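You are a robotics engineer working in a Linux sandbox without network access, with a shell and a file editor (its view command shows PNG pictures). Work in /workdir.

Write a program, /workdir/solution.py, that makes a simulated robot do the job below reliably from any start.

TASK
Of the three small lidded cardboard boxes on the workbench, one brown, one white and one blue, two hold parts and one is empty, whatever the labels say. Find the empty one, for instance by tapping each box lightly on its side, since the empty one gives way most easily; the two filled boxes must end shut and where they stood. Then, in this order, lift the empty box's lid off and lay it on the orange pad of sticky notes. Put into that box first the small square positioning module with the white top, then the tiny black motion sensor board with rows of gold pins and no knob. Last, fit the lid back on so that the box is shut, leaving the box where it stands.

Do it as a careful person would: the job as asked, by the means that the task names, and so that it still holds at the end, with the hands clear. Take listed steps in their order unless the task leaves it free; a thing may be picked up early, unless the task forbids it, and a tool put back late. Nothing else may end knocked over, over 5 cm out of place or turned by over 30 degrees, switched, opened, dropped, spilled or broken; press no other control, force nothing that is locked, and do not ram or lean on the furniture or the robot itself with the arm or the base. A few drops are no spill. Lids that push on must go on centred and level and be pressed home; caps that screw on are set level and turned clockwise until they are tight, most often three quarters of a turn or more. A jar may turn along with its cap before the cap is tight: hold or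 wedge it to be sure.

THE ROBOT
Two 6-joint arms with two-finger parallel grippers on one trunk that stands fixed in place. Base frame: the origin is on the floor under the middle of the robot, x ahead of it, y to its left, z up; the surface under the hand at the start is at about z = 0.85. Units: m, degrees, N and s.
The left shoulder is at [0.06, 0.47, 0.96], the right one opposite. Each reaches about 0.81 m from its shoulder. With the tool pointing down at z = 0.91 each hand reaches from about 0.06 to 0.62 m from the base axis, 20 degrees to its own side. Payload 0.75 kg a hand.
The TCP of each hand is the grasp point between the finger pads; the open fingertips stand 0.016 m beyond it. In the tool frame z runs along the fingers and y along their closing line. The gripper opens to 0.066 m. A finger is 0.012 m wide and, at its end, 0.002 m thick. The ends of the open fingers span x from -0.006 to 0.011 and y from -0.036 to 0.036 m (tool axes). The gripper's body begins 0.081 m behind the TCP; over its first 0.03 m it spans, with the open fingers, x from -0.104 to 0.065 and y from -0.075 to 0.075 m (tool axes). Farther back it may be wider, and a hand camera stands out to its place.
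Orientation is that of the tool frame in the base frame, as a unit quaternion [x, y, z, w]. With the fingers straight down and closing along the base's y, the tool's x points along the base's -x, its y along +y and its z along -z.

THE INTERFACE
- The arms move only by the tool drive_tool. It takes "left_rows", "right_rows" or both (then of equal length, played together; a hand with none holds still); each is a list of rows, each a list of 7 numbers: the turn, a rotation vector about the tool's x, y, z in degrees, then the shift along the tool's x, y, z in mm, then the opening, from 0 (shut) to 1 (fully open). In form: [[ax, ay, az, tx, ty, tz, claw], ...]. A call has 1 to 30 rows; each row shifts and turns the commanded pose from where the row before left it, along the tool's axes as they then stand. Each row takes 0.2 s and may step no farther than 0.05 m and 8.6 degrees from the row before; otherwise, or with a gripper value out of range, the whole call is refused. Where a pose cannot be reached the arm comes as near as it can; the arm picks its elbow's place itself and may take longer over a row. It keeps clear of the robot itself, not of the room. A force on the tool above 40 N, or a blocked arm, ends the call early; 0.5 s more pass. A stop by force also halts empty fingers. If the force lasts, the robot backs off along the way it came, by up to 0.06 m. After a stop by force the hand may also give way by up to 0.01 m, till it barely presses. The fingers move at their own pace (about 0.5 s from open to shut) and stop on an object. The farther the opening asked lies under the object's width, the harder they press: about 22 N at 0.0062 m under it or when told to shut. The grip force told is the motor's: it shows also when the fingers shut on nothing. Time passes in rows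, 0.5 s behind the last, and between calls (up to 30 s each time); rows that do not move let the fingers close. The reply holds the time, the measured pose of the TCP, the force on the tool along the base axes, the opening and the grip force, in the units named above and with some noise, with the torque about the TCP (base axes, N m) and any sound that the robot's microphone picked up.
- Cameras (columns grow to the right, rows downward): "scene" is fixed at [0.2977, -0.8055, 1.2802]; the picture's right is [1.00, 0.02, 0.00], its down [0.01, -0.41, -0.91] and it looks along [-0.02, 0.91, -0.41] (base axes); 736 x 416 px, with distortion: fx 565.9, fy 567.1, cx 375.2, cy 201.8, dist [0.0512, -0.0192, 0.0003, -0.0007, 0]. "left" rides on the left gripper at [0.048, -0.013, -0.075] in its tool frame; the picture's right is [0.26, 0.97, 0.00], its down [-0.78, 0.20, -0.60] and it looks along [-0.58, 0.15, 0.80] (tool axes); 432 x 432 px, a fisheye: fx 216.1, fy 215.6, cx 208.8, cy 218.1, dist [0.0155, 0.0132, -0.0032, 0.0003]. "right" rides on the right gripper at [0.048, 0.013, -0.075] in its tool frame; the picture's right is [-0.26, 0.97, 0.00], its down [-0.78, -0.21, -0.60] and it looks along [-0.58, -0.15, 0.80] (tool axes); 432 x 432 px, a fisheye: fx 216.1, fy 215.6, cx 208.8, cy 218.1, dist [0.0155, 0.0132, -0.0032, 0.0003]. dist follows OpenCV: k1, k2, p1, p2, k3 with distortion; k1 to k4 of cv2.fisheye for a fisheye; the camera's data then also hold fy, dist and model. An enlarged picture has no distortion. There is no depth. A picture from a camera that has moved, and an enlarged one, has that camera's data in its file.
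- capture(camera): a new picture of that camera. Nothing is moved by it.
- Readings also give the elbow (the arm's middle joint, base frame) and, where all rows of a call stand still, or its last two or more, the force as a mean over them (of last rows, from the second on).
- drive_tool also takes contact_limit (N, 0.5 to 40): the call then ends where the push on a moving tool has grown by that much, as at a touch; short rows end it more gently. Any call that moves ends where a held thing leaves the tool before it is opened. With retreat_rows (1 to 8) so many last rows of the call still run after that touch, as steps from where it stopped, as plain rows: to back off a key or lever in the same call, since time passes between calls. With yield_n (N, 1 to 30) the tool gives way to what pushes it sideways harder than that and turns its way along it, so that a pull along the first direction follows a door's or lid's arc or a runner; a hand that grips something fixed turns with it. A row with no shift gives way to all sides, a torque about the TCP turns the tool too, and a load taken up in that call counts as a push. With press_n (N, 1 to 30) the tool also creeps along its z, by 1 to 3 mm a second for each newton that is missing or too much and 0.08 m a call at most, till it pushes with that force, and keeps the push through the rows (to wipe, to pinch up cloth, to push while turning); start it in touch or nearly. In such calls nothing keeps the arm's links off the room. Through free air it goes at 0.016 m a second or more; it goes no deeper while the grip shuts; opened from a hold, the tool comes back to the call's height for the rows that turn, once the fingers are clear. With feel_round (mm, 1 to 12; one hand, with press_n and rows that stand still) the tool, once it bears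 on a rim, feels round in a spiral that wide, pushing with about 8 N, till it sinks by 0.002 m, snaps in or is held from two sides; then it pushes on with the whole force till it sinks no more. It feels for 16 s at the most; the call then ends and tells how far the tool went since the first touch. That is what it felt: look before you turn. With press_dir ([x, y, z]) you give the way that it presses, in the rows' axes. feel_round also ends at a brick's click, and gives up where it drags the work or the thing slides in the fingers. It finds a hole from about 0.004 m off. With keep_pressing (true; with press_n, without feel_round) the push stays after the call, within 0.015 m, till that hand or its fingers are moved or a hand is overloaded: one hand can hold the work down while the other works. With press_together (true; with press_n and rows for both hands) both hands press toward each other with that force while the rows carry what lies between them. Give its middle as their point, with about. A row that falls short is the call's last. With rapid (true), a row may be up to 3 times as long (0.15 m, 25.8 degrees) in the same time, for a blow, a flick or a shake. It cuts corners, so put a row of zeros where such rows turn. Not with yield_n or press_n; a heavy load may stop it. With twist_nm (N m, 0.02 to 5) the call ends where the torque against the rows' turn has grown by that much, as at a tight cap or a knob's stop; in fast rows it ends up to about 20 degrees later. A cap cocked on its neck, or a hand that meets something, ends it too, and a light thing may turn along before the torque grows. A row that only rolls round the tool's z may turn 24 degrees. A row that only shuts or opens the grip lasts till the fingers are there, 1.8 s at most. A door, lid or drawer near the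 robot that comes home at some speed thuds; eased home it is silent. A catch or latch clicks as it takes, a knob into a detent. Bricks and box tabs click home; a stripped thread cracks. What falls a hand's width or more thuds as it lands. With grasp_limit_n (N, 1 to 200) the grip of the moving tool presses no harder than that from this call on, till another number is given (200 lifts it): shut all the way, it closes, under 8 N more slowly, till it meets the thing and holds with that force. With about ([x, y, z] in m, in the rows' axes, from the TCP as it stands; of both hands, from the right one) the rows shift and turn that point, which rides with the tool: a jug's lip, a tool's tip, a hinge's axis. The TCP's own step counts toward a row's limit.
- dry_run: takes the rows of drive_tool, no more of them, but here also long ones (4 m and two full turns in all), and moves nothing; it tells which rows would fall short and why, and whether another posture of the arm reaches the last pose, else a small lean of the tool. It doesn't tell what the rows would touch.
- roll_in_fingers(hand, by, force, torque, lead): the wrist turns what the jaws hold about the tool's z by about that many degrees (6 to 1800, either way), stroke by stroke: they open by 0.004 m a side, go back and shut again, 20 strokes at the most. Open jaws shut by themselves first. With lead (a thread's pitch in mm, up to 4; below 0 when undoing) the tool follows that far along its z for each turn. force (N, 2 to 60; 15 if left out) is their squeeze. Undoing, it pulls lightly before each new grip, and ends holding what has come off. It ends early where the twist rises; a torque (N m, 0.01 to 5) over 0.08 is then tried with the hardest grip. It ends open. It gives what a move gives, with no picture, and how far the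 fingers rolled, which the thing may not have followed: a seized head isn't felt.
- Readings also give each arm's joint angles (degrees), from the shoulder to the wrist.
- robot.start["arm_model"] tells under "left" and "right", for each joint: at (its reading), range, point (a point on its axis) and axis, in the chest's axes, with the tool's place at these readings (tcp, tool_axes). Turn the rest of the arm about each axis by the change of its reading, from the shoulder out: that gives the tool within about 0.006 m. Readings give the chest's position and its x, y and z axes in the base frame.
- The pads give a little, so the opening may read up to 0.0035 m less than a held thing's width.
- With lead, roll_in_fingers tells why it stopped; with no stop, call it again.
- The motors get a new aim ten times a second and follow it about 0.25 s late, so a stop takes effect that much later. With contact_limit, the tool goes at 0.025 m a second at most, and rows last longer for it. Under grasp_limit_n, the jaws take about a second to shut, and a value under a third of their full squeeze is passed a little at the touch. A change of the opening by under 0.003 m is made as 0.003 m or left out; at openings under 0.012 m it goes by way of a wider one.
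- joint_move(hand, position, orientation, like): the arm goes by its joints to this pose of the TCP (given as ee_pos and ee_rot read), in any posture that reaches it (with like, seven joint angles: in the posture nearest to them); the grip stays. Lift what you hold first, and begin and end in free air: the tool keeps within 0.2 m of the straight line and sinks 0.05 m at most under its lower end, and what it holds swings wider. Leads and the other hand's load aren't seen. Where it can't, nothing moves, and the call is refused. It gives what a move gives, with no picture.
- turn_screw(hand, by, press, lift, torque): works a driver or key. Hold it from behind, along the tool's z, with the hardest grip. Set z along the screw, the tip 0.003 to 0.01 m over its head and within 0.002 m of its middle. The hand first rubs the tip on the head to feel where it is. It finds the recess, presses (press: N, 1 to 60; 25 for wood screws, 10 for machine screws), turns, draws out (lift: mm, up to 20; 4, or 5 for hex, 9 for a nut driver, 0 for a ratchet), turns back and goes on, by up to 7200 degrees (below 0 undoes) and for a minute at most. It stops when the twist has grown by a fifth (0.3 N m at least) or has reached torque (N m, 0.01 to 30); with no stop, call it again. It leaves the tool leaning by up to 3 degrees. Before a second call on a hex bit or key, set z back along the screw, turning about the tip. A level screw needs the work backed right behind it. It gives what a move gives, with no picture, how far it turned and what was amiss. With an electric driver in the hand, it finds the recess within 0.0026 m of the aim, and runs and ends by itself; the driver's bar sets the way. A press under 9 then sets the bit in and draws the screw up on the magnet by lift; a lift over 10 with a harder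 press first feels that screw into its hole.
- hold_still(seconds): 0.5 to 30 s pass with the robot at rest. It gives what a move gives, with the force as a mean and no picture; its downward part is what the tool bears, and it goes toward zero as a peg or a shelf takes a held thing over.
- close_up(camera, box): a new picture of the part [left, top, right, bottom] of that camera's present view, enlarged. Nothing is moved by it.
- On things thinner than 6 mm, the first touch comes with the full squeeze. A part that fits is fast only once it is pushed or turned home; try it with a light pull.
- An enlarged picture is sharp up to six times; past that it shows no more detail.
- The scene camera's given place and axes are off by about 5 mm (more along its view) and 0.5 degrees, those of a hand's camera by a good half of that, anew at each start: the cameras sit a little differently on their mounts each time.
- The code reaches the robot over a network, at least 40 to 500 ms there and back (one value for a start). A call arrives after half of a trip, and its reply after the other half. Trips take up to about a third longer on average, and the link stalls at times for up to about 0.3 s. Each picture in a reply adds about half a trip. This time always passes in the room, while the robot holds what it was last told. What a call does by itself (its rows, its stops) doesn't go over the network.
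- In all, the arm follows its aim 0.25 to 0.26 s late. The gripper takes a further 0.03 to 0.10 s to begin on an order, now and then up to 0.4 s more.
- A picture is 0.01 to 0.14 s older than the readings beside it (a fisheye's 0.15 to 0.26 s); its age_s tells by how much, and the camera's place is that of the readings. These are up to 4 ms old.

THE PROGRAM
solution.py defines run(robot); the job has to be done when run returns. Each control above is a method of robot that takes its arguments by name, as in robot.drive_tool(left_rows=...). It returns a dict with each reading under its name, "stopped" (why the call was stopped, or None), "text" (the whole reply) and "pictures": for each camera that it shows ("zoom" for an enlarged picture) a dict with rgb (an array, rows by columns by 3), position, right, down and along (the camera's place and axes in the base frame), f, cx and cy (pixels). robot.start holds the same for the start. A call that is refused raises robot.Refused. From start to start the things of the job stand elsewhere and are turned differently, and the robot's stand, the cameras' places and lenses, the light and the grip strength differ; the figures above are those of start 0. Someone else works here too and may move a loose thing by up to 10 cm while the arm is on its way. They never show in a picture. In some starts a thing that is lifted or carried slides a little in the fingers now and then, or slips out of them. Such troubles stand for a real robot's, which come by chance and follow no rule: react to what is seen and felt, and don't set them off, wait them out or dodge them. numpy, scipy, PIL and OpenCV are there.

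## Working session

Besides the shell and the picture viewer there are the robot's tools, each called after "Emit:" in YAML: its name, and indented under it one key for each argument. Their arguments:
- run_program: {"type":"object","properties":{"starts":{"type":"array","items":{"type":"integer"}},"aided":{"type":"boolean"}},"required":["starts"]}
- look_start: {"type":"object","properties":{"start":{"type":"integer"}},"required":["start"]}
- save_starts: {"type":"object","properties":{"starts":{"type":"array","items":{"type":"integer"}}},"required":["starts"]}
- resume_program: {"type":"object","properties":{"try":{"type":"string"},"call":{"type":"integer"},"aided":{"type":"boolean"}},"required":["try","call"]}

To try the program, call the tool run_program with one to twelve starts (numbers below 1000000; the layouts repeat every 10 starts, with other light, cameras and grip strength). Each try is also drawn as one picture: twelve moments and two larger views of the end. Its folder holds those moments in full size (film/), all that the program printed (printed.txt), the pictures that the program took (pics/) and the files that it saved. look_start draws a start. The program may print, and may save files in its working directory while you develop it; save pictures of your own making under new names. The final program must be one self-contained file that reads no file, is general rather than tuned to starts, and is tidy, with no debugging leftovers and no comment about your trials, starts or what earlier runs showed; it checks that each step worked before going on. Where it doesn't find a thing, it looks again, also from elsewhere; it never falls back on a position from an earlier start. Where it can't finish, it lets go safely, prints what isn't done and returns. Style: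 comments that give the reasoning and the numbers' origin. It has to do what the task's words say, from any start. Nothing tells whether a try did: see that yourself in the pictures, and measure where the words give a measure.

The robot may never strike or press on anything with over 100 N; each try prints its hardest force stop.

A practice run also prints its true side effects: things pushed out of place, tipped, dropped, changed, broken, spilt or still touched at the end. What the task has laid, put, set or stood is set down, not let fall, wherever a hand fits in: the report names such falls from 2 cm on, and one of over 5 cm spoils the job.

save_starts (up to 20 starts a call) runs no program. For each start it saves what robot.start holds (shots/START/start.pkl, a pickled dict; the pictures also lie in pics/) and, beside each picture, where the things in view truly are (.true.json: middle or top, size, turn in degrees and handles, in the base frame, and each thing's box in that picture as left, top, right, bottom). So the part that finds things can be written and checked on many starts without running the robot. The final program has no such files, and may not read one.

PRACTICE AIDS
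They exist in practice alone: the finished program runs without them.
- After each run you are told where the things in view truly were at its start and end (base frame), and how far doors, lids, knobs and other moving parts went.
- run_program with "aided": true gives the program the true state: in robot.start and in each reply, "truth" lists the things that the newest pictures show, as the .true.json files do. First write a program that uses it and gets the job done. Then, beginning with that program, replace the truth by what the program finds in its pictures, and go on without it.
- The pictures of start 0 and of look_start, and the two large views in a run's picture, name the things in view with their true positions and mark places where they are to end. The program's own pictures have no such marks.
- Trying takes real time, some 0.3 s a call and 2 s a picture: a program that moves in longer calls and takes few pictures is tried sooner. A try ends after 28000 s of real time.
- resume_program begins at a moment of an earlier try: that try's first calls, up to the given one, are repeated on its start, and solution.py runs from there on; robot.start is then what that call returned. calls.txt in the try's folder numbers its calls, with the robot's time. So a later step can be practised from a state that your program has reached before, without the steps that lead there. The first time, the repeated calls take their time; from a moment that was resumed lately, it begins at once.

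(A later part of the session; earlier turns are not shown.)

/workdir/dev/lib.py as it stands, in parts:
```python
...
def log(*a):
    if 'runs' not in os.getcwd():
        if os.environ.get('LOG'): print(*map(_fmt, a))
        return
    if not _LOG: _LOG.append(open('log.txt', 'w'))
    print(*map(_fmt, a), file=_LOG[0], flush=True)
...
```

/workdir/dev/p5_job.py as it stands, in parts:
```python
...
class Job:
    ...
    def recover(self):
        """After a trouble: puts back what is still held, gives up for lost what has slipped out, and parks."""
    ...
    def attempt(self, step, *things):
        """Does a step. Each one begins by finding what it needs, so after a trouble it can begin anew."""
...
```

View /workdir/runs/079_start272/film.png

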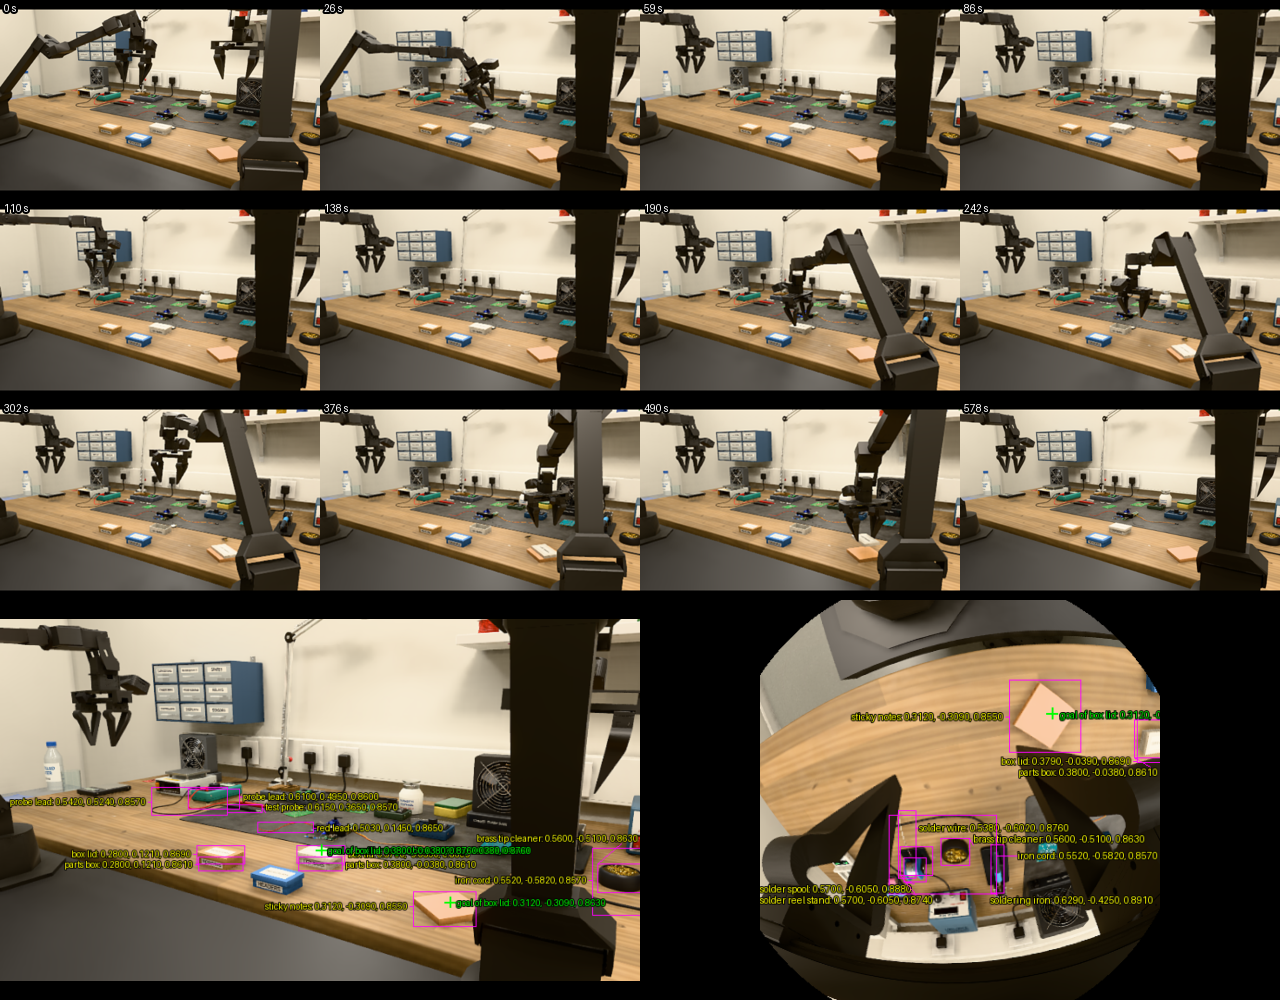

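View /workdir/runs/079_start279/film.png

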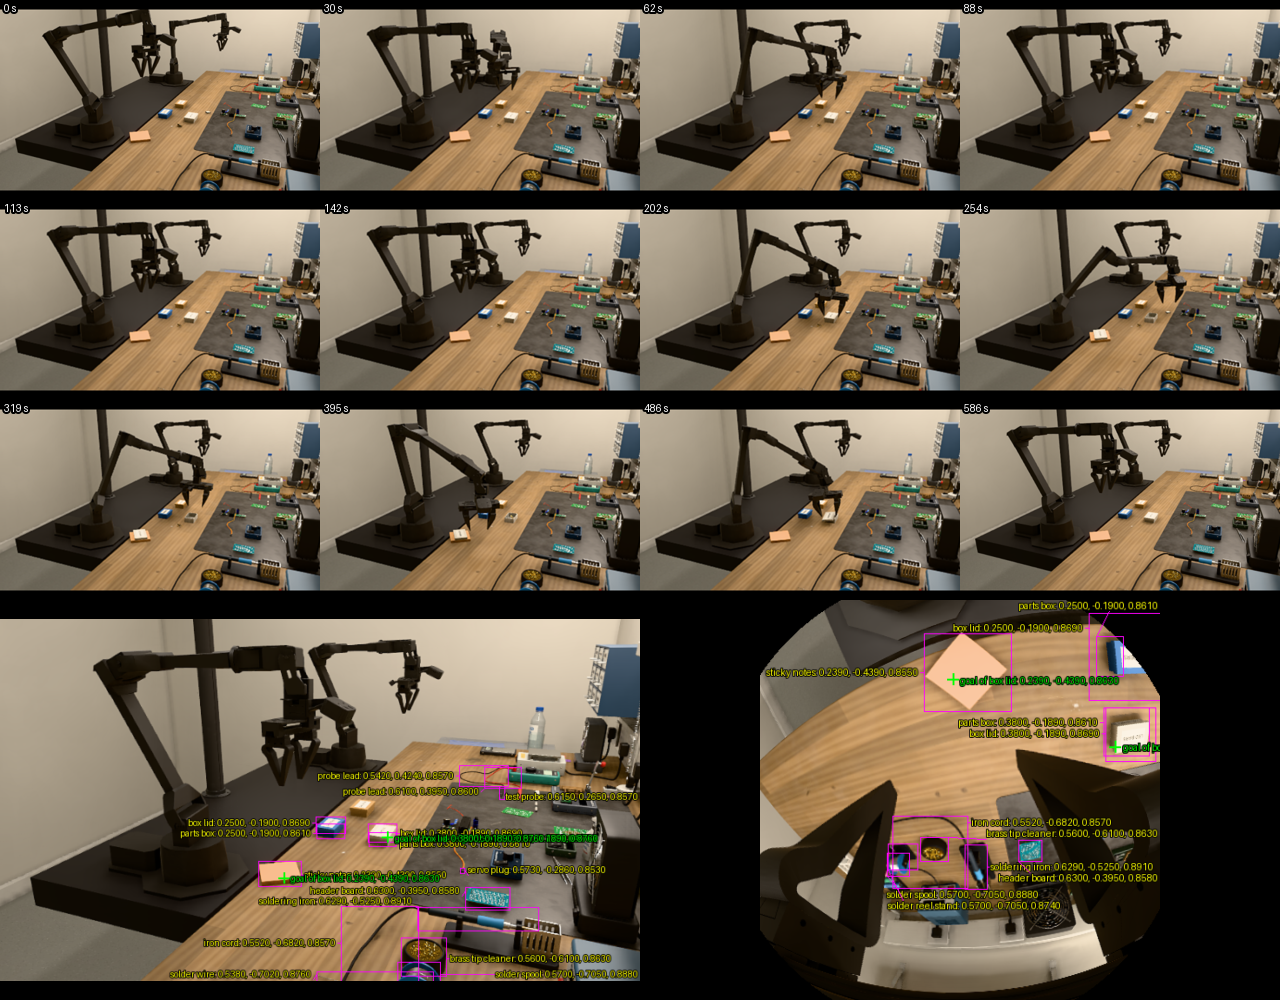

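```bash
cd /workdir/dev
sed -n 252,264p p5_job.py; cat p4_find.py
```

```text
            behind = ((body - here.p) @ way).min() - 3 * MM
            for arm, aside, spin in product(self.arms, np.array([0, -0.3, 0.3]) * thing.width, (-np.pi / 2, np.pi / 2)):
                if length and arm.ready:
                    stops = np.r_[np.arange(-8 * MM, length, 12 * MM), length]
                    points = here.p + way * (behind + stops[:, None]) + across * aside
                    poses = [arm.leaning(hand(point, heading + spin), 10 * MM) for point in points]
                    room = min(self.clearance(thing, pose(fingers(0))) for pose in poses)
                    if arm.reaches(*poses) and room > -1.5 * MM:      # the fingers' slanting sides may graze a rim
                        cost = length / MM + 3 * abs(aside) / MM + poses[0].tilt / DEG + 10 * max(0, 5 - room / MM)
                        cost += 15 * abs(np.sin(2 * (heading - here.yaw))) + 50 * (AMPLE - gained) / MM
                        yield cost, arm, poses[0], poses[:5][-1]

    # -- handling

# ---------------------------------------------------------------- the things

def colours(view, pose, outer, inner=(0, 0)):
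    """The colours seen on a face, within one centred rectangle and outside another (in mm)."""
    plan = Plan(view, pose, np.array(outer) * MM / 2, 0.5 * MM)
    return plan.rgb[plan.shown & (abs(plan.local) >= np.array(inner) * MM / 2).any(-1)] + 1


def detail(plan):
    """Where a plan at half a millimetre a pixel shows edges sharper than those of shadows."""
    tone = np.log(cv2.GaussianBlur(plan.rgb, (0, 0), 1) + 20)
    return plan.shown & (np.linalg.norm(np.gradient(tone, axis=(0, 1)), axis=0).max(2) > 0.1)


def under(view, height):
    """The middle of the patch of bench that a wide view is searched in."""
    return flat(view.pose.p + 0.05 * view.pose.R[:, 2], 0, height).p


class Thing:
    """Something of the job, and where it was last seen."""

    period = np.pi      # it looks the same when turned by this much
    headings = 0, np.pi     # of a hand that takes it
    enough = 0.82       # the share of its edges that has to be found; a chance fit finds three sides at most

    def __init__(self, name, rest=None):
        self.name = name
        self.rest = rest        # the height of its top, while it is known to lie level there
        self.pose, self.lost = None, True
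        self.seen_from = None   # the arm that last saw it, with its pose and its frame's corrections
        self.upset = False      # whether something went wrong with it, so that it may lie any way up

    def place(self, pose):
        self.pose, self.lost = pose.spun_toward(self.pose or pose, self.period), False

    def guesses(self, view):
        """Points in a wide view that are worth a closer look. Clutter scores up to 0.8, the thing more."""
        heights = [self.rest] if self.rest else BENCH + self.size[2] + np.array([0, 8, 16]) * MM
        found = [entry for height in heights
                 for entry in find_rectangles(view, under(view, height), 0.2, self.size, 2 * MM, count=4)]
        log("  guesses", self.name, [round(score, 2) for score, _ in found])
        return [pose.p for score, pose in sorted(found, key=lambda entry: -entry[0]) if score > 0.65]

    def stances(self, expected):
        """How much higher than expected it may lie, and at what slope. A search forgives about 4 mm."""
        return [(lift * MM, (0, 0, 0)) for lift in (0, -4, 4)]

    def starts(self, view, expected, radius):
        """Poses to fit from. Edges lie as little as a card's thickness apart and may be taken for
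        each other, so what the search finds is also tried that far to each side."""
        yield expected
        for lift, slope in self.stances(expected):
            point = onto_height(view.pose.p, expected.p, expected.p[2] + lift)
            found = find_rectangles(view, point, radius, self.face, self.face[1] / 50, slope)[0][1]
            yield from (found @ Pose(CARD * way) for way in np.r_[[0 * UP], OUTWARD])

    def see(self, view, expected, radius, held=False):
        """Its pose, if a close view shows it within the radius of where it is expected. In the fingers
        a poorer fit will do, since nothing else can be there."""
        best, best_merit = None, 0
        for start in self.starts(view, expected, radius):
            pose, quality = self.fit(view, start)
            log("    fit", self.name, pose, quality)
            # The readings are up to 6 degrees and a centimetre off; a thing at rest cannot seem farther off.
            likely = not self.rest or (pose.tilt < 8 * DEG and abs(pose.p[2] - self.rest) < 16 * MM)
            # Where a side is hidden, an outline of the wrong scale fits as well, at another height.
            merit = quality - 0.01 * min(10, abs(pose.p[2] - expected.p[2]) / MM)
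            if quality > self.enough - 0.15 * held and merit > best_merit and likely and self.confirm(view, pose):
                best, best_merit = pose, merit
                if quality > 0.96:
                    break
        return best

    def confirm(self, view, pose):
        return True


class Pad(Thing):
    size, face, period, lid_rise, enough = PAD, PAD, np.pi / 2, LID[2], 0.88

    def fit(self, view, start):
        return fit_outline([view], block_outline(PAD), start)

    def confirm(self, view, pose):
        """Whether the face is plain and not bluish. No more can be asked of its orange: with its sheen, a
        cold camera leaves red hardly over blue."""
        red, _, blue = np.median(colours(view, pose, (70, 70)), 0)
        return red > 0.9 * blue and detail(Plan(view, pose, 35 * MM, 0.5 * MM)).mean() < 0.01


class Box(Thing):
    """An open box, known by its rim."""

    size, face, lid_rise = BOX, BOX - 2 * CARD, CARD
    enough = 0.72       # seen at a slant by a soft lens, the two edges of one side's rim merge

    def __init__(self, colour):
        super().__init__(colour + " box", BENCH + BOX[2])
        self.lid = Lid(colour, self)
        self.empty = None       # not known until it has been opened
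        self.stood, self.fittings = None, 0     # where it was before its lid was first tried on, and how often that was
        self.filling, self.taken_end = np.array([0.0, 1.0]), 0      # as last told by contents()

    def fit(self, view, start):
        # It stands level; that is leant on, since a rim with a hidden end hardly tells its tilt.
        return fit_outline([view], block_outline(BOX, self.face), start, (10 * MM, 1.5 * DEG, 6 * DEG), 2 * MM)

    def shift(self):
        """How far the farthest of its corners is from where it stood."""
        return max(map(apart, self.pose(corners(BOX)), self.stood.spun_toward(self.pose)(corners(BOX))))

    def lookout(self, arm, pose):
        """Where a hand that is turned like this pose has the box midway between its fingers and the
        picture's edge."""
        pose = Pose(self.pose.p, pose.R).level_with(CARRY + 5 * MM)
        for _ in range(3):      # the lean changes what is in view, and that the place and so the lean
            leaning = arm.leaning(pose)
            eye = (leaning @ arm.camera).p
            # The picture ends 20 degrees ahead of the tool's z; a held part juts 12 mm out of the fingers.
            limits = eye + leaning.R @ [np.tan(20 * DEG), 0, 1], leaning(np.array([12, 0, 2]) * MM)
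            pose.p += self.pose.p - np.mean([onto_height(eye, point, self.pose.p[2]) for point in limits], 0)
        return arm.leaning(pose)

    def contents(self, view):
        """The shares of the floor that show sharp detail, which bare card does not have, and that are
        very dark; and the end of the box (1 or -1) where most of the detail is."""
        plan = Plan(view, self.pose.raised(CARD - BOX[2]), BOX[:2] / 2 - 2 * CARD, 0.5 * MM)
        eye = self.pose.inverse()(view.pose.p)
        at_rim = eye[:2] + (plan.local - eye[:2]) * eye[2] / (eye[2] + BOX[2] - CARD)
        seen = plan.shown & (abs(at_rim) < BOX[:2] / 2 - 2.5 * CARD).all(-1)
        if seen.mean() < 0.5:
            raise Trouble(f"too little of the {self.name}'s floor shows")
        sharp, grey = seen & detail(plan), plan.rgb.mean(2)
        dark = seen & (grey < 0.4 * np.percentile(grey[seen], 70))
        log("  contents", self.name, seen.mean(), f"{sharp.sum() / seen.sum():.3f} {dark.sum() / seen.sum():.3f}", plan.local[sharp, 0].sum())
        return np.array([sharp.sum(), dark.sum()]) / seen.sum(), np.sign(plan.local[sharp, 0].sum())


class Lid(Thing):
    size, face, width, squeeze, gap = LID, LID, LID[1], 6, 9 * MM       # 6 N holds it and does not dent card
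    pinch, play = -6.5 * MM * UP, MM     # a box's wall that is caught with it adds 1.5 mm to the grip
    enough = 0.7        # one side of the white lid may not stand out from its box

    # Limits on the log of the card's red over blue. That is taken against the label, so the light's
    # colour drops out: blue card gives about -0.9, brown 0.6.
    TINTS = {"blue": (-np.inf, -0.3), "white": (-0.3, 0.25), "brown": (0.25, np.inf)}

    def __init__(self, colour, box):
        super().__init__(colour + " lid", SHUT_TOP)
        self.colour, self.box = colour, box

    def place(self, pose):
        super().place(pose)
        if self.rest == SHUT_TOP:
            self.box.place(self.pose.raised(-CARD))

    def stances(self, expected):
        """A lid that slipped may lie on anything, or lean on a box by its end or by its side. Once it
        is found, it most likely keeps its slope."""
        if self.rest or not self.lost:
            level, slope = super().stances(expected), turn_vector(flat(expected.p, expected.yaw).R.T @ expected.R)
            return [(lift, slope) for lift, _ in level if expected.tilt > 4 * DEG] + level
        slopes = np.array([[0, 18, 0], [14, 0, 0], [28, 0, 0]]) * DEG
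        return ([(lift * MM, (0, 0, 0)) for lift in (0, -8, 8, -15, 15)] +
                [(lift * MM, slope) for lift in (0, 8) for slope in slopes])

    def fit(self, view, start):
        if self.colour != "white":
            return fit_outline([view], block_outline(LID, LABEL), start)
        return max((fit_outline([view], block_outline(LID, merged=merged), start) for merged in (False, True)),
                   key=lambda fit: fit[1])

    def confirm(self, view, pose):
        """Whether it has a plain white label with a line of print, and card of this lid's colour all round.
        An outline that takes the label's edges for the lid's is too small, and seems to lie in the bench."""
        areas = ((24, 5),), ((50, 26), (99, 13)), ((69, 43), (58, 34))
        ink, paper, card = (colours(view, pose, *area) for area in areas)
        if min(len(ink), len(paper), len(card)) < 100 or pose(block(LID))[:, 2].min() < BENCH - 10 * MM:
            return False
        white = np.median(paper, 0)
        red, _, blue = np.log(card / white).T
        low, high = self.TINTS[self.colour]
        plain = np.percentile(paper.min(1), 20) > max(110, 0.75 * white.min())      # a label is some 200 levels bright
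        printed = np.percentile(ink.mean(1), 5) < 0.8 * white.mean()
        return plain and printed and ((low < red - blue) & (red - blue < high)).mean() > 0.8

    def lookouts(self, arm, pose, target):
        """Where the hand can look at a lid's place from: so far to one side that a held lid does not
        hide it. The camera is off centre, so that is farther on the one side."""
        return [(pose @ Pose(np.array([-42, side * arm.sign, 0]) * MM)).level_with(max(pose.p[2] + 30 * MM, CARRY))
                for side in (60, -68)]

    def spots(self, arm, grip, target):
        """The hand's poses that put it on a box or the pad, each with its cost. A filled box is to be
        left as it was, so its lid goes back the same way round."""
        for spin in np.arange(0, 2 * np.pi, target.period) if self.box.empty or target is not self.box else [0]:
            yield 0, target.pose.raised(target.lid_rise).spun(spin) @ grip.inverse()


class Part(Thing):
    squeeze, gap, play = 10, 7 * MM, 7 * MM

    def guesses(self, view):
        """Points where something about 2 cm wide differs from its ground: first of all by being
        greyer than the wood; with less weight by being brighter or darker, as on a mat or a lid."""
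        pitch = 1.5 * MM
        plan = Plan(view, flat(under(view, BENCH + 6 * MM), 0), 0.2, pitch)
        tone = np.log(plan.rgb + 20)
        orange, bright = tone[..., 0] - tone[..., 2], tone.mean(2)
        disc = cv2.getStructuringElement(cv2.MORPH_ELLIPSE, (23, 23))     # 35 mm: just too wide for a part
        odd = sum(weight * np.minimum(cv2.morphologyEx(image, kind, disc), 0.35) for weight, image, kind in (
            (1, orange, cv2.MORPH_BLACKHAT), (0.3, bright, cv2.MORPH_TOPHAT), (0.3, bright, cv2.MORPH_BLACKHAT)))
        # Along every line through a blob it stands out; along an edge or a strip it does not.
        odd, reach = cv2.GaussianBlur(odd * plan.shown, (0, 0), 4 * MM / pitch), 20 * MM / pitch
        shifts = np.round([[reach * np.cos(a), reach * np.sin(a)] for a in np.arange(8) * np.pi / 8]).astype(int)
        score = odd - np.max([(np.roll(odd, s, (0, 1)) + np.roll(odd, -s, (0, 1))) / 2 for s in shifts], 0)
        score *= np.linalg.norm(plan.local, axis=2) < 0.2
        blobs = [plan.points[index] for value, index in peaks(score, 25 * MM / pitch, 5) if value > 0.04]
        if not self.upset:
            return blobs
        # One that fell rolls up to 10 cm, and hardly stands out on the mat: all that ground is gone over.
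        grid = sorted(product(*[np.arange(-2, 3) * 0.04] * 2, [0]), key=np.linalg.norm)[:-4]    # without its corners
        tiles = flat(self.pose.p, 0, plan.points[0, 0, 2])(grid)
        return ([point for point in blobs if apart(point, self.pose.p) < 0.15] +
                [point for point in tiles if apart(point, view.pose.p) < 0.2 and view.shows(view.project(point))] +
                [point for point in blobs if apart(point, self.pose.p) >= 0.15])

    def lookouts(self, arm, pose, target):
        return [pose.level_with(CARRY + 5 * MM) if target is self else target.lookout(arm, pose)]

    def spots(self, arm, grip, box):
        """The hand's poses that hold it just over the floor at a free end of the box, as near to
        that end as the fingers allow. Tilt, nearness to the middle and a tight fit add to the cost."""
        inside, wall = box.pose.inverse(), BOX / 2 - CARD
        for spin in np.arange(4) * np.pi / 2:
            upright = box.pose.raised(self.size[2] + CARD - BOX[2]).spun(spin) @ grip.inverse()
            pose = arm.leaning(upright, 25 * MM)
            body = inside((pose @ grip)(block(self.size + [8 * MM, 8 * MM, 0])))      # with a berth for errors
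            lift = CARD - BOX[2] + self.drop - body[:, 2].min()
            ends, backs = np.concatenate([inside(pose(finger(self.width + RELEASE, side, 0.05))).reshape(2, 4, 3)
                                          for side in (-1, 1)], 1) + UP * lift
            all_in = np.r_[body, ends, ends - (backs - ends) * ends[:, 2:] / (backs - ends)[:, 2:]]     # up to the rim
            low, high = all_in.min(0), all_in.max(0)
            room = wall[1] - (high[1] - low[1]) / 2
            for end in {-1, 1} - {box.taken_end}:
                along = end * (wall[0] - 1.5 * MM) - (high if end > 0 else low)[0]
                shift = np.array([along, -(low[1] + high[1]) / 2, lift])
                outward = end * (body[:, 0].mean() + along)
                cost = np.linalg.norm(upright.to(pose)[3:]) / DEG - outward / MM + 10 * max(0, 2.5 - room / MM)
                if room > 0:
                    yield cost, Pose(pose.p + box.pose.R @ shift, pose.R)


class Module(Part):
    """A white square with a dark rim, on a slightly larger board."""

    size, face, width, period, drop = MODULE, MODULE_TOP, MODULE[1], np.pi / 2, 1.5 * MM
    pinch, headings = -5.2 * MM * UP, np.arange(4) * np.pi / 2

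    def fit(self, view, start):
        """If it has fallen on its face, it shows the oblong shield on its back."""
        faces = [MODULE_TOP] + self.upset * [MODULE_SHIELD, MODULE_SHIELD[[1, 0, 2]]]
        return max((self.fit_face(view, start, face) for face in faces), key=lambda fit: fit[1])

    def fit_face(self, view, start, face):
        """Only edges from white to dark count, not the others a millimetre away. Tilt counts against
        the fit, since with it either face passes for the other, at a false height."""
        pose, quality = fit_outline([view], block_outline(face), start, (20 * MM, 3 * DEG, 3 * DEG), 1.2 * MM)
        edges = np.array([sides(face + wider * MM) for wider in (-0.8, 1)])
        uv = view.project(pose(np.linspace(edges[:, :, 0], edges[:, :, 1], 12)[1:-1]).swapaxes(0, 1))
        (inside, outside), shown = view.sample(uv).mean(-1), view.shows(uv).all(0)
        right = (inside > 0.7 * np.median(inside)) & (outside < 0.85 * inside) & shown
        quality = min(quality, 0.08 + right.sum() / max(shown.sum(), 10))
        return flat(pose.p, pose.yaw), quality - 0.01 * max(0, pose.tilt / DEG - 5)

    def confirm(self, view, pose):
        top, rim = colours(view, pose, (13, 13), (9, 9)), colours(view, pose, (19, 19), (18.2, 18.2))
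        if min(len(top), len(rim)) >= 20: log("    module rim", np.median(rim) / np.percentile(top.mean(1), 5))
        return min(len(top), len(rim)) >= 20 and np.median(rim) < 0.65 * np.percentile(top.mean(1), 5)


class SensorBack(Thing):
    """The bare back of the sensor's board, with the pins standing up from a black strip near its +x end."""

    face, enough = SENSOR_BOARD, 0.62       # on the mat, a side may not stand out
    STRIP = Pose([7.5 * MM, 0, 0])

    def shade(self, view, pose):
        """How bright the strip's place is against the board; the pins hide up to half of it."""
        strip, board = colours(view, pose @ self.STRIP, (2, 9)), colours(view, pose, (9, 12))
        return np.percentile(strip.mean(1), 35) / np.median(board) if min(len(strip), len(board)) >= 20 else 1.0

    def fit(self, view, start):
        pose, quality = fit_outline([view], block_outline(self.face), start, (20 * MM, 3 * DEG, 3 * DEG), 1.2 * MM)
        ways = [flat(pose.p, pose.yaw + spin) for spin in (0, np.pi)]
        return min(ways, key=lambda way: self.shade(view, way)), quality

    def confirm(self, view, pose):
        """Whether it has the strip, and beyond the pins' reach is plain and grey. Warm light makes it up to
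        25 levels redder than blue. Where it gleams it is up to 175 levels bright; white things are over 220."""
        bare = Plan(view, pose @ Pose([-4 * MM, 0, 0]), 5.5 * MM, 0.5 * MM)
        red, green, blue = np.median(bare.rgb, (0, 1))
        log("    back", self.shade(view, pose), detail(bare).mean(), red - blue, green - (red + blue) / 2, np.median(bare.rgb))
        return (self.shade(view, pose) < 0.6 and detail(bare).mean() < 0.02 and green < 195
                and -25 < red - blue < 38 and abs(green - (red + blue) / 2) < 10)


class Sensor(Part):
    """A black board with a row of pins on its back, known by the pattern of gold on its face."""

    size, period, drop, enough = SENSOR, 2 * np.pi, 3 * MM, 0.75
    play = 12 * MM      # held by its pins, it reads 10 mm narrower than its board
    SLOPES = np.array([[0, -33, 0], [67, 0, 0], [-67, 0, 0]]) * DEG     # propped on its pins; on either long edge

    # Width, pinch and headings for each way it may lie. On edge it is taken by the board's ends, with
    # the camera before its face; face down by the 8 mm row of pins, since the board is too flat on the bench.
    GRASPS = {"face up": (SENSOR[1], np.array([0.5, 0, -8.5]) * MM, (0, np.pi)),
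              "on edge": (SENSOR_BOARD[0], np.array([0.5, 0, -8.5]) * MM, (0,)),
              "face down": (SENSOR[1], SensorBack.STRIP.p - 6.5 * MM * UP, (0, np.pi))}

    # The middles and sizes of the gold pads in mm: five along either side, and four patches.
    PADS = [(side * x, -side * 7.7, 2.1, 2.5) for side in (-1, 1) for x in (8.4, 5.9, 3.35, 0.8, -7.4)]
    PADS += [(7.8, -3.3, 3.3, 2.8), (9.5, 3.55, 1.7, 2.7), (-4.4, 3.05, 2.8, 1.7), (2.4, -2.9, 3.0, 1.2)]

    def __init__(self, name):
        super().__init__(name)
        x, y = np.meshgrid(np.arange(-100, 101) / 10, np.arange(-80, 81) / 10)
        pads = sum((abs(x - a) < length / 2) & (abs(y - b) < width / 2) for a, b, length, width in self.PADS)
        self.pattern = cv2.GaussianBlur(pads.astype(np.float32), (0, 0), 5)[::5, ::5]
        self.points = np.dstack([x, y, 0 * x])[::5, ::5].reshape(-1, 3) * MM
        self.lie = "face up"
        self.width, self.pinch, self.headings = self.GRASPS[self.lie]

    def see(self, view, expected, radius, held=False):
        """Also notes the way it lies, which in the fingers cannot change."""
        for lie, pose in self.lies(view, expected, radius, held):
            if lie == self.lie or not held:
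                self.lie = lie
                self.width, self.pinch, self.headings = self.GRASPS[lie]
                return pose
        return None

    def lies(self, view, expected, radius, held):
        """The ways in which its board can be seen to lie, each with the pose of the block round it."""
        board = super().see(view, expected.raised(-6 * MM), radius, held)
        if board and abs(board.R[2, 1]) < 0.5:
            yield "face up", flat(board.p, board.yaw) @ Pose(np.array([2.4, 0, 6]) * MM)
        elif board:
            yield "on edge", flat(board.p, np.arctan2(*board.R[1::-1, 2])) @ Pose(np.array([-2, 0, 5]) * MM)
        level = max(expected.p[2] - 10 * MM, BENCH + 3 * MM)
        board = self.upset and SensorBack(self.name).see(view, expected.level_with(level), radius)
        if board:
            yield "face down", board.raised(10 * MM)

    def starts(self, view, expected, radius):
        """Correlates the pattern with the picture's green less blue, which only gold has much of."""
        found, sight = [], unit(expected.p - view.pose.p)
        for slope, yaw in product(self.SLOPES[:3 if self.upset else 1], np.arange(0, 360, 8) * DEG):
            axes = turn(UP * yaw) @ turn(slope)
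            if -sight @ axes[:, 2] > 0.25:      # its face shows
                cast = axes - np.outer(sight / sight[2], axes[2])       # along the line of sight onto a level plane
                half = radius / np.linalg.norm(cast[:, :2], axis=0) + np.array([13, 11]) * MM
                plan = Plan(view, Pose(expected.p, cast), half, 0.5 * MM)
                gold = cv2.GaussianBlur(plan.rgb[..., 1] - plan.rgb[..., 2], (0, 0), 1)
                _, score, _, (column, row) = cv2.minMaxLoc(cv2.matchTemplate(gold, self.pattern, cv2.TM_CCOEFF_NORMED))
                middle = plan.points[row + len(self.pattern) // 2, column + len(self.pattern.T) // 2]
                found.append((score, Pose(middle, axes)))
        return [pose for _, pose in sorted(found, key=lambda entry: -entry[0])[:6 if self.upset else 3]]

    def fit(self, view, start):
        gold = cv2.GaussianBlur(view.rgb[..., 1] - view.rgb[..., 2], (0, 0), 0.4 * MM / view.pixel_size(start.p))
        wanted = unit(self.pattern.ravel() - self.pattern.mean())

        def misfit(twist):
            u, v = view.project(start.moved(twist)(self.points)).T
            seen = map_coordinates(gold, [v, u], output=float, order=1, mode="nearest")
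            return np.r_[unit(seen - seen.mean() + 1e-6) - wanted, 0.3 * twist[3:5]]

        result = least_squares(misfit, np.zeros(6), x_scale=np.repeat([MM, 3 * DEG], 3), max_nfev=30)
        return start.moved(result.x), 1 - result.cost      # the correlation, as both are unit vectors
```

```bash
cd /workdir/dev && python3 -c "
from PIL import Image
im=Image.open('../runs/079_start279/film.png'); print(im.size)
a=im.crop((1000,620,1170,790)).resize((680,680),Image.LANCZOS)
b=im.crop((240,780,440,900)).resize((1000,600),Image.LANCZOS)
o=Image.new('RGB',(1680,680)); o.paste(a,(0,0)); o.paste(b,(680,0)); o.save('m1.png')
"; head -5 ../runs/079_start275/calls.txt | cut -c1-200; grep -n -i "stop\|left the" ../runs/079_start275/calls.txt | head; cat e_res234.py; cat e_res205.py; cat e_drop2.py; cat build.sh final.py M.sh
```

```text
(1280, 1000)
1 2.1 s joint_move
2 3.5 s joint_move
3 5.7 s drive_tool
4 6.5 s drive_tool
5 7.3 s joint_move

def run(robot):
    for side in ("left", "right"):
        robot.start.setdefault("pictures", {})[side] = robot.capture(camera=side)["pictures"][side]
    job = Job(robot)
    box = job.boxes[0]
    box.lid.rest, box.lid.upset, box.empty = None, True, True
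    job.pad.place(flat([.315, -.007, .86], -66 * DEG))
    try:
        job.attempt(job.survey)
        job.attempt(job.find, box)
        for t in job.loose + [box]: log("PLACE", t.name, t.pose, t.seen_from and t.seen_from[0].side)
        job.attempt(job.open_if_empty, box)
        for other in job.boxes[1:]:
            job.attempt(job.keep_shut, other)
        print("Done")
    except (Trouble, robot.Refused) as trouble:
        print("Giving up", trouble)
    job.recover()

def run(robot):
    for side in ("left", "right"):
        robot.start.setdefault("pictures", {})[side] = robot.capture(camera=side)["pictures"][side]
    job = Job(robot)
    box = job.boxes[0]
    box.lid.rest, box.lid.upset, box.empty = None, True, True
    job.parts[0].place(flat([.329, .006, .856], 70 * DEG))
    try:
        job.attempt(job.survey)
        job.attempt(job.find, box)
        for t in job.loose + [box]: log("PLACE", t.name, t.pose, t.seen_from and t.seen_from[0].side)
        job.attempt(job.open_if_empty, box)
        for other in job.boxes[1:]:
            job.attempt(job.keep_shut, other)
        print("Done")
    except (Trouble, robot.Refused) as trouble:
        print("Giving up", trouble)
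    job.recover()

RNG = np.random.default_rng(int(os.getcwd().split('start')[-1]) + 1000 * int(os.getcwd().split('/')[-1][:3]))
S = dict(count=None, budget=0)
_take, _send = Job.take, Arm.send
def take(self, thing, *targets):
    _take(self, thing, *targets)
    S['count'] = int(RNG.integers(0, 26)) if S['budget'] else None
def send(self, aims, **options):
    job = S['job']
    if S['count'] is None or not job.held or options:
        return _send(self, aims, **options)
    if len(aims) <= S['count'] or len(aims) > 27:
        S['count'] = max(0, S['count'] - len(aims))
        return _send(self, aims, **options)
    n, S['count'] = S['count'], None
    S['budget'] -= 1
    rows = []
    for k, aim in enumerate((aims + aims[-1:] * 3)[:n + 3]):
        step = self.aim.inverse() @ aim
        rows.append(np.r_[turn_vector(step.R) / DEG, step.p / MM, 0 if k < n else min(1, (self.width + 6 * MM) / FULL_OPENING)].tolist())
        self.aim = aim
    self.take(self.robot.drive_tool(**{self.side + "_rows": rows}))
    if self.reply["stopped"]: self.aim = self.read
    log("DROP", job.held.name, self.pose)
    keep("dropped", self.close_view(flat(self.pose.p, 0, BENCH)(corners(np.array([.12, .12, 0]))), 0))
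    self.move(self.pose.raised(8 * MM))
    raise Trouble("test drop")
Job.take, Arm.send = take, send

_attempt, _init = Job.attempt, Job.__init__
def attempt(self, step, *things):
    S['budget'] = {'open_if_empty': 2, 'shut': 2, 'put_in': int(RNG.integers(0, 2))}.get(step.__name__, 0)
    return _attempt(self, step, *things)
def init(self, robot):
    _init(self, robot); S['job'] = self
Job.attempt, Job.__init__ = attempt, init
cd /workdir/dev; cat p[0-9]_*.py > lib.py; cp lib.py ../solution.py
# builds the final solution.py: no p0, no log/keep lines
import re,ast
head=open('head.txt').read()
parts=[open(f).read().strip('\n') for f in ('p1_geometry.py','p2_vision.py','p3_arm.py','p4_find.py','p5_job.py')]
t=head+'\n'+'\n\n\n'.join(parts)+'\n'
t='\n'.join(l.rstrip() for l in t.split('\n') if not re.search(r'(^\s*|: )(log|keep)\(',l) and 'view.read = ' not in l)
ast.parse(t)
open('../solution.py','w').write(t)
for n,l in enumerate(t.split('\n'),1):
    if len(l)>120: print(n,len(l),l.strip()[:150])
print(t.count('\n'),'lines')
# M.sh run_start from_pattern to_pattern : compact log with fit qualities
grep -v -e '  miss' -e '  force' -e guesses -e 'module rim' /workdir/runs/$1*/log.txt | sed -n "/$2/,/${3:-NOTHING}/p" | awk '/^    fit/{n++; if(n<7) q=q" "$NF; next} {if(n){print "      fits(" n ")" q; n=0;q=""} print}' | sed -e 's/ level .*//' -e 's/positioning //; s/motion sensor board/sensor/; s/ of sticky notes//' | cut -c1-130
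```

View /workdir/dev/m1.png

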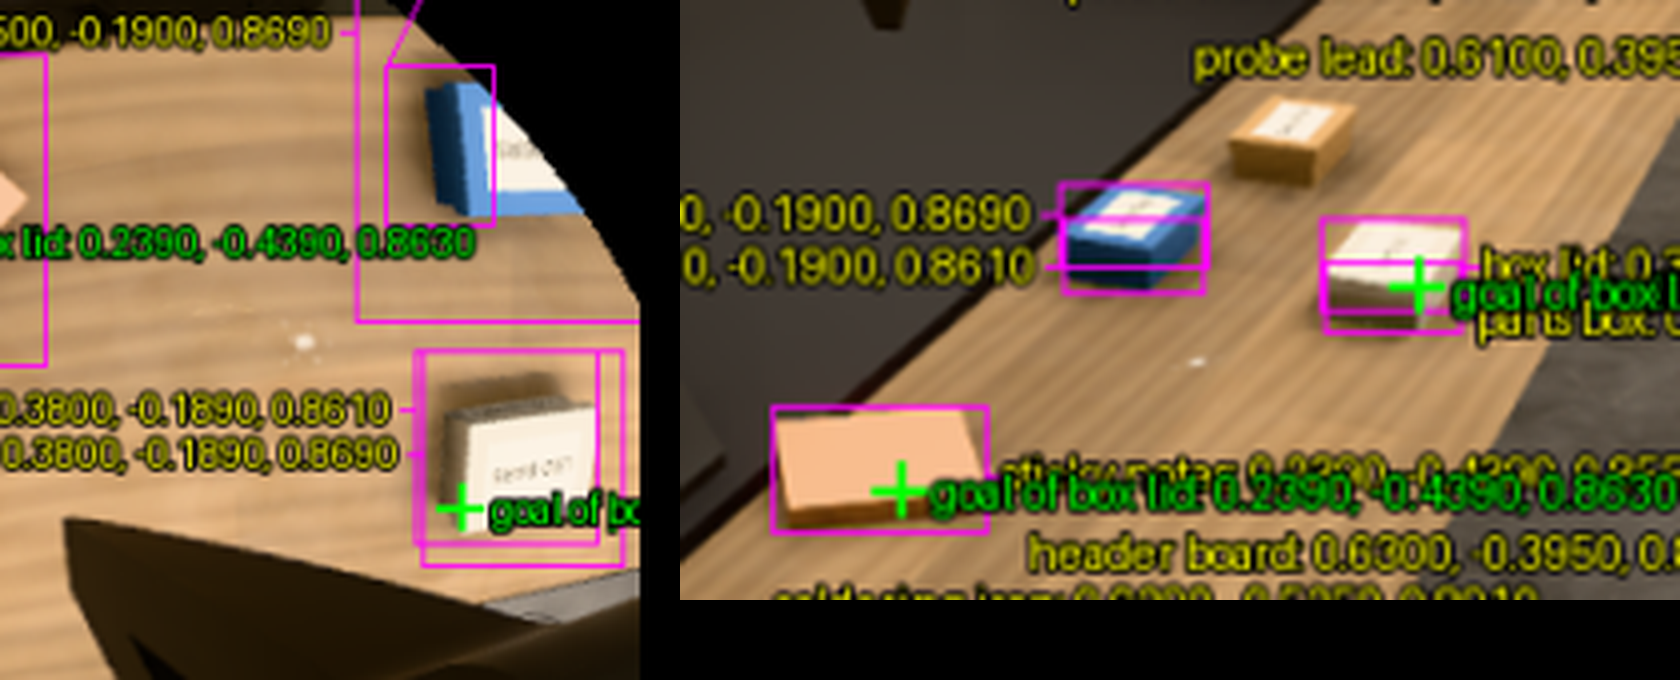

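```bash
cd /workdir/dev && awk '{print $1,$2,$4}' ../runs/079_start275/calls.txt | grep -n "joint_move" | awk -F: '{print $2}' | tr '\n' ';'; echo; sed -n 285,345p ../runs/079_start275/calls.txt | awk '{printf "%s:%s:%s ", $1,$2,substr($4,1,5)}'; echo; cat p0_dev.py; cat p1_geometry.py
```

```text
1 2.1 joint_move;2 3.5 joint_move;5 7.3 joint_move;6 8.1 joint_move;23 35.2 joint_move;24 36.0 joint_move;39 59.1 joint_move;40 59.9 joint_move;57 85.0 joint_move;58 85.8 joint_move;74 105.2 joint_move;75 106.0 joint_move;87 119.4 joint_move;88 120.2 joint_move;98 133.6 joint_move;99 134.4 joint_move;105 142.7 joint_move;106 143.5 joint_move;113 153.3 joint_move;114 154.1 joint_move;129 182.6 joint_move;130 183.4 joint_move;186 264.6 joint_move;191 273.4 joint_move;194 277.8 joint_move;195 278.6 joint_move;241 352.4 joint_move;242 353.2 joint_move;315 459.6 joint_move;322 470.9 joint_move;343 509.7 joint_move;348 518.3 joint_move;376 585.8 joint_move;382 597.8 joint_move;385 601.6 joint_move;386 602.4 joint_move;410 678.2 joint_move;415 687.5 joint_move;427 711.9 joint_move;433 723.6 joint_move;455 803.3 joint_move;461 816.1 joint_move;475 867.4 joint_move;476 868.2 joint_move;497 911.6 joint_move;503 923.8 joint_move;506 927.6 joint_move;507 928.4 joint_move;530 1002.9 joint_move;535 1012.0 joint_move;549 1040.7 joint_move;554 1050.5 joint_move;567 1075.9 joint_move;573 1088.7 joint_move;585 1112.4 joint_move;590 1122.0 joint_move;604 1148.2 joint_move;609 1157.4 joint_move;
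285:416.0:drive 286:421.8:drive 287:422.6:drive 288:423.4:drive 289:423.5:close 290:427.3:drive 291:428.1:drive 292:429.3:drive 293:430.1:drive 294:430.2:close 295:432.9:drive 296:433.7:drive 297:433.8:close 298:436.5:drive 299:437.3:drive 300:438.1:drive 301:440.5:drive 302:441.3:drive 303:442.1:drive 304:442.9:drive 305:445.3:drive 306:446.1:drive 307:448.7:drive 308:449.5:drive 309:451.7:drive 310:452.5:drive 311:452.6:close 312:455.8:drive 313:458.0:drive 314:458.8:drive 315:459.6:joint 316:460.8:drive 317:461.6:drive 318:463.2:drive 319:464.0:drive 320:469.2:drive 321:470.1:drive 322:470.9:joint 323:475.1:drive 324:475.9:drive 325:476.7:drive 326:476.8:captu 327:478.8:close 328:483.0:drive 329:483.8:drive 330:483.9:close 331:489.2:drive 332:490.1:drive 333:492.9:drive 334:493.6:drive 335:496.3:drive 336:497.1:drive 337:501.1:drive 338:501.9:drive 339:504.1:drive 340:504.9:drive 341:508.1:drive 342:508.9:drive 343:509.7:joint 344:511.3:drive 345:512.1:drive 
import os, pickle, time as _time
import numpy as np
np.set_printoptions(precision=1, suppress=True, linewidth=200)
_LOG = []
def _fmt(a):
    if type(a).__name__ == 'Pose': return f'<{a.p*1000} yaw {np.degrees(a.yaw):.1f} tilt {np.degrees(a.R[:2,2])}>'
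    if isinstance(a, (float, np.floating)): return f'{a:.2f}'
    return str(a)
def log(*a):
    if 'runs' not in os.getcwd():
        if os.environ.get('LOG'): print(*map(_fmt, a))
        return
    if not _LOG: _LOG.append(open('log.txt', 'w'))
    print(*map(_fmt, a), file=_LOG[0], flush=True)
_KEPT = [0]
def keep(name, v, **k):
    if 'runs' not in os.getcwd(): return
    _KEPT[0] += 1
    d = dict(v.__dict__); d['rgb'] = v.rgb.astype(np.uint8)
    pack = lambda x: ('Pose', x.p, x.R) if type(x).__name__ == 'Pose' else x
    os.makedirs('views', exist_ok=True)
    pickle.dump(({a: pack(b) for a, b in d.items()}, {a: pack(b) for a, b in k.items()}), open(f'views/{_KEPT[0]:03d}_{name.replace(" ", "_")}.pk', 'wb'))
    log('  view', _KEPT[0], name)
from itertools import product

import cv2
import numpy as np
from scipy.ndimage import gaussian_filter1d, map_coordinates
from scipy.optimize import least_squares
from scipy.spatial.transform import Rotation

MM = 0.001
DEG = np.pi / 180
UP = np.array([0.0, 0.0, 1.0])

# The things of the job: length, width and height. A thing's pose is that of the middle of its top.
BENCH = 0.85
BOX = np.array([70, 44, 21.5]) * MM
LID = np.array([74, 48, 8]) * MM
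LABEL = np.array([54, 30, 0]) * MM
PAD = np.array([76, 76, 10]) * MM
MODULE = np.array([22, 22, 6]) * MM
MODULE_TOP = np.array([17.6, 17.6, 0]) * MM
MODULE_SHIELD = np.array([17.2, 14.7, 0]) * MM
SENSOR = np.array([23.5, 18, 13]) * MM
SENSOR_BOARD = np.array([22, 18, 1.2]) * MM
CARD = 1.5 * MM                     # thickness of the boxes' walls and floors
SHUT_TOP = BENCH + BOX[2] + CARD    # top of a lid that is fully on

CARRY = SHUT_TOP + 22 * MM          # of the fingertips: a load clears the boxes, and has not far to fall
LOOK = 28 * MM                      # how far over a grasp the hand takes its last look
HOVER = 14 * MM                     # and where it lines up, with the fingertips still over the thing
RELEASE = 4.5 * MM                  # how much the fingers open inside the box; 3 mm is the least they do


class Trouble(Exception):
    """A step did not work out; the message says what was seen or felt."""


# ---------------------------------------------------------------- geometry

def turn(vector):
    return Rotation.from_rotvec(vector).as_matrix()


def turn_vector(matrix):
    return Rotation.from_matrix(matrix).as_rotvec()


def unit(v):
    return v / np.linalg.norm(v, axis=-1, keepdims=True)


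def apart(a, b):
    """Level distance between two points."""
    return np.hypot(a[0] - b[0], a[1] - b[1])


class Pose:
    """A place p and axes R. Calling it maps points from these axes to the outer ones."""

    def __init__(self, p=(0, 0, 0), R=np.eye(3)):
        self.p, self.R = np.array(p, float), np.array(R, float)

    def __call__(self, points):
        return np.asarray(points) @ self.R.T + self.p

    def __matmul__(self, other):
        return Pose(self(other.p), self.R @ other.R)

    def inverse(self):
        return Pose(-self.R.T @ self.p, self.R.T)

    def moved(self, twist):
        """Shifted by twist[:3] and turned on the spot by the rotation vector twist[3:]."""
        return Pose(self.p + twist[:3], turn(twist[3:]) @ self.R)

    def to(self, other):
        """The twist that moves this pose to the other."""
        return np.r_[other.p - self.p, turn_vector(other.R @ self.R.T)]

    def raised(self, height):
        return Pose(self.p + UP * height, self.R)

    def level_with(self, z):
        return self.raised(z - self.p[2])

    def spun(self, angle):
        return Pose(self.p, self.R @ turn(UP * angle))

    def spun_toward(self, other, period=np.pi):
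        """Of the poses that look alike on a symmetric thing, the one turned most like the other."""
        return self.spun(np.round((self.inverse() @ other).yaw / period) * period)

    @property
    def yaw(self):
        return np.arctan2(self.R[1, 0], self.R[0, 0])

    @property
    def tilt(self):
        return np.arccos(min(1.0, abs(self.R[2, 2])))


def flat(point, yaw, z=None):
    return Pose((point[0], point[1], point[2] if z is None else z), turn(UP * yaw))


def hand(point, heading, lean=0.0):
    """Fingers down at a point, the tool's x (the camera's side) toward the heading, and the
    wrist leaning that way about the closing line."""
    return Pose(point, turn(UP * heading) @ turn([0, lean, 0]) @ np.diag([1, -1, -1]))


def corners(size, z=0.0):
    return np.array([[1, 1, 0], [-1, 1, 0], [-1, -1, 0], [1, -1, 0]]) * size / 2 + UP * z


def block(size):
    return np.r_[corners(size), corners(size, -size[2])]


def footprint(pose, size):
    """Points all over the bench under a thing."""
    grid = np.stack(np.meshgrid(*[np.linspace(-0.5, 0.5, 7)] * 2, 0), -1).reshape(-1, 3)
    return flat(pose.p, pose.yaw, BENCH)(grid * size)


def sides(size, z=0.0):
    return np.stack([corners(size, z), np.roll(corners(size, z), -1, 0)], 1)
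```

```bash
cd /workdir/dev && cat > e_res275.py <<'EOF'

def run(robot):
    for side in ("left", "right"):
        robot.start.setdefault("pictures", {})[side] = robot.capture(camera=side)["pictures"][side]
    job = Job(robot)
    box = job.boxes[0]
    box.lid.rest, box.lid.upset, box.empty = None, True, True
    job.loose = job.loose[:4]
    try:
        job.attempt(job.survey)
        job.attempt(job.find, box)
        for t in job.loose + [box]: log("PLACE", t.name, t.pose, t.seen_from and t.seen_from[0].side)
        global TRIES
        TRIES = 4
        job.attempt(job.shut, box)
        for other in job.boxes[1:]:
            job.attempt(job.keep_shut, other)
        print("Done")
    except (Trouble, robot.Refused) as trouble:
        print("Giving up", trouble)
    job.recover()
EOF
cp p5_job.py p5_job.079; cp p4_find.py p4_find.079; cp p3_arm.py p3_arm.079; sh build.sh; cat lib.py e_res275.py > ../solution.py; cat t53.py; cat vw.py; cat show.py | head -30
```

```text
from t52 import *; import cv2; from mont import mont
res=pickle.load(open('t52.pk','rb')); ims=[]
for k,r,p,t in res:
    if r in('grasp','push grasp','push push grasp'): continue
    j,lid,tg=case(k); S=220; i=np.full((S,S,3),255,np.uint8); c=lid.pose.p
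    uv=lambda w:(np.c_[S/2-(w[:,1]-c[1])*750,S/2-(w[:,0]-c[0])*750]).astype(np.int32)
    e=.25 if k%10==0 else .2; cv2.polylines(i,[uv(np.array([[e,-1],[e,1]]))],False,(0,0,0))
    for o in j.loose+j.boxes:
        if not o.lost: cv2.polylines(i,[uv(o.pose(corners(o.size)))],True,(0,0,255) if o is lid else (0,140,255) if o is j.pad else (120,60,0),1,cv2.LINE_AA)
    cv2.circle(i,tuple(uv(min(lid.pose(corners(LID)),key=lambda w:w[2])[None])[0].tolist()),3,(0,0,255),-1)
    cv2.putText(i,f'{k} {r} {lid.pose.tilt/DEG:.0f}',(3,14),0,.45,(0,0,0),1); ims.append(i)
print(len(ims)); mont(ims[:42],7,'m1.png')
# helpers: load kept views; draw poses
import pickle,sys,glob,cv2,numpy as np
import lib; from lib import *
from mont import mont
def unpack(d): return {a:(Pose(b[1],b[2]) if isinstance(b,tuple) and len(b)==3 and isinstance(b[0],str) else b) for a,b in d.items()}
def load(path):
    d,k=pickle.load(open(path,'rb')); v=View.__new__(View); v.__dict__.update(unpack(d)); v.rgb=v.rgb.astype(np.float32); return v,unpack(k)
def draw(v,poses,size=LID,S=640):
    i=v.rgb[...,::-1].astype(np.uint8).copy()
    cs,_=cv2.findContours(v.hidden,cv2.RETR_LIST,cv2.CHAIN_APPROX_NONE); cv2.drawContours(i,cs,-1,(0,255,0),1)
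    for p,c in poses:
        if p is None: continue
        for z in (0,-size[2]): cv2.polylines(i,[(v.project(p(corners(size,z)))*8).astype(np.int32)],True,c,1,cv2.LINE_AA,3)
    s=S/max(i.shape[:2]); return cv2.resize(i,None,fx=s,fy=s,interpolation=cv2.INTER_AREA)
import sys; sys.path.insert(0,'/workdir/dev')
from ex2 import *; from mont import mont
import glob
def im(path):
    v=load(path)['view']; i=v.rgb[...,::-1].astype(np.uint8).copy()
    cs,_=cv2.findContours(v.hidden,cv2.RETR_LIST,cv2.CHAIN_APPROX_NONE); cv2.drawContours(i,cs,-1,(0,255,0),1)
    cv2.putText(i,path.split('start')[-1][:-4],(3,14),0,.5,(0,0,255),1); return i
if __name__=='__main__':
    mont([im(p) for g in sys.argv[4:] for p in sorted(glob.glob(g))],int(sys.argv[2]),sys.argv[1],float(sys.argv[3]))
```

Emit:
resume_program:
  try: "079_start275"
  call: 322

```text
start 275: the program ran to its end; ended at 842 s after 207 calls; force stops 0; side effects: parts box was pushed out of place; parts box lid was pushed out of place; picture: runs/080_start275/film.png
truly, at the start (base frame, m): 
truly, at the end (base frame, m): box lid middle [0.307, 0.002, 0.866], turned -98.0 degrees; sticky notes middle [0.239, -0.156, 0.855], turned -21.0 degrees; positioning module middle [0.379, -0.072, 0.855], turned 90.0 degrees; parts box middle [0.38, -0.055, 0.861], turned -90.0 degrees; motion sensor board middle [0.378, -0.042, 0.858], turned -90.0 degrees; probe lead middle [0.542, 0.524, 0.857]; brass tip cleaner middle [0.56, -0.51, 0.863], turned -90.0 degrees; iron cord middle [0.551, -0.582, 0.857]; solder spool middle [0.57, -0.605, 0.888], turned to -0.0 degrees (shut 0.0, open 360.0); soldering iron middle [0.629, -0.425, 0.891], turned 0.0 degrees; solder reel stand middle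 [0.57, -0.605, 0.874], turned -90.0 degrees; probe lead middle [0.61, 0.495, 0.86]; box lid middle [0.28, 0.105, 0.869], turned -90.0 degrees; test probe middle [0.615, 0.365, 0.857], turned -90.0 degrees; parts box middle [0.28, 0.105, 0.861], turned -90.0 degrees; red lead middle [0.503, 0.145, 0.865]
truly, parts that move: servo tester switch turns from -12 (shut) to 12 (open) degrees: -12 at the start, -12 to -12 on the way, -12 at the end; servo tester dial turns from -90 (shut) to 90 (open) degrees: 0 at the start, 0 to 0 on the way, 0 at the end; encoder knob turns from 0 (shut) to 360 (open) degrees: 0 at the start, 0 to 0 on the way, 0 at the end; meter dial turns from -60 (shut) to 60 (open) degrees: -60 at the start, -60 to -60 on the way, -60 at the end; solder spool turns from 0 (shut) to 360 (open) degrees: -0 at the start, -0 to -0 on the way, -0 at the end
Trouble: the fingers had no room at the white lid, so it was pushed along.
Trouble: the fingers had no room at the white lid, so it was pushed along.
Trouble: the left hand stays 19 mm off its aim.
Trouble: the left hand stays 20 mm off its aim.
Giving up no success in 4 tries
```

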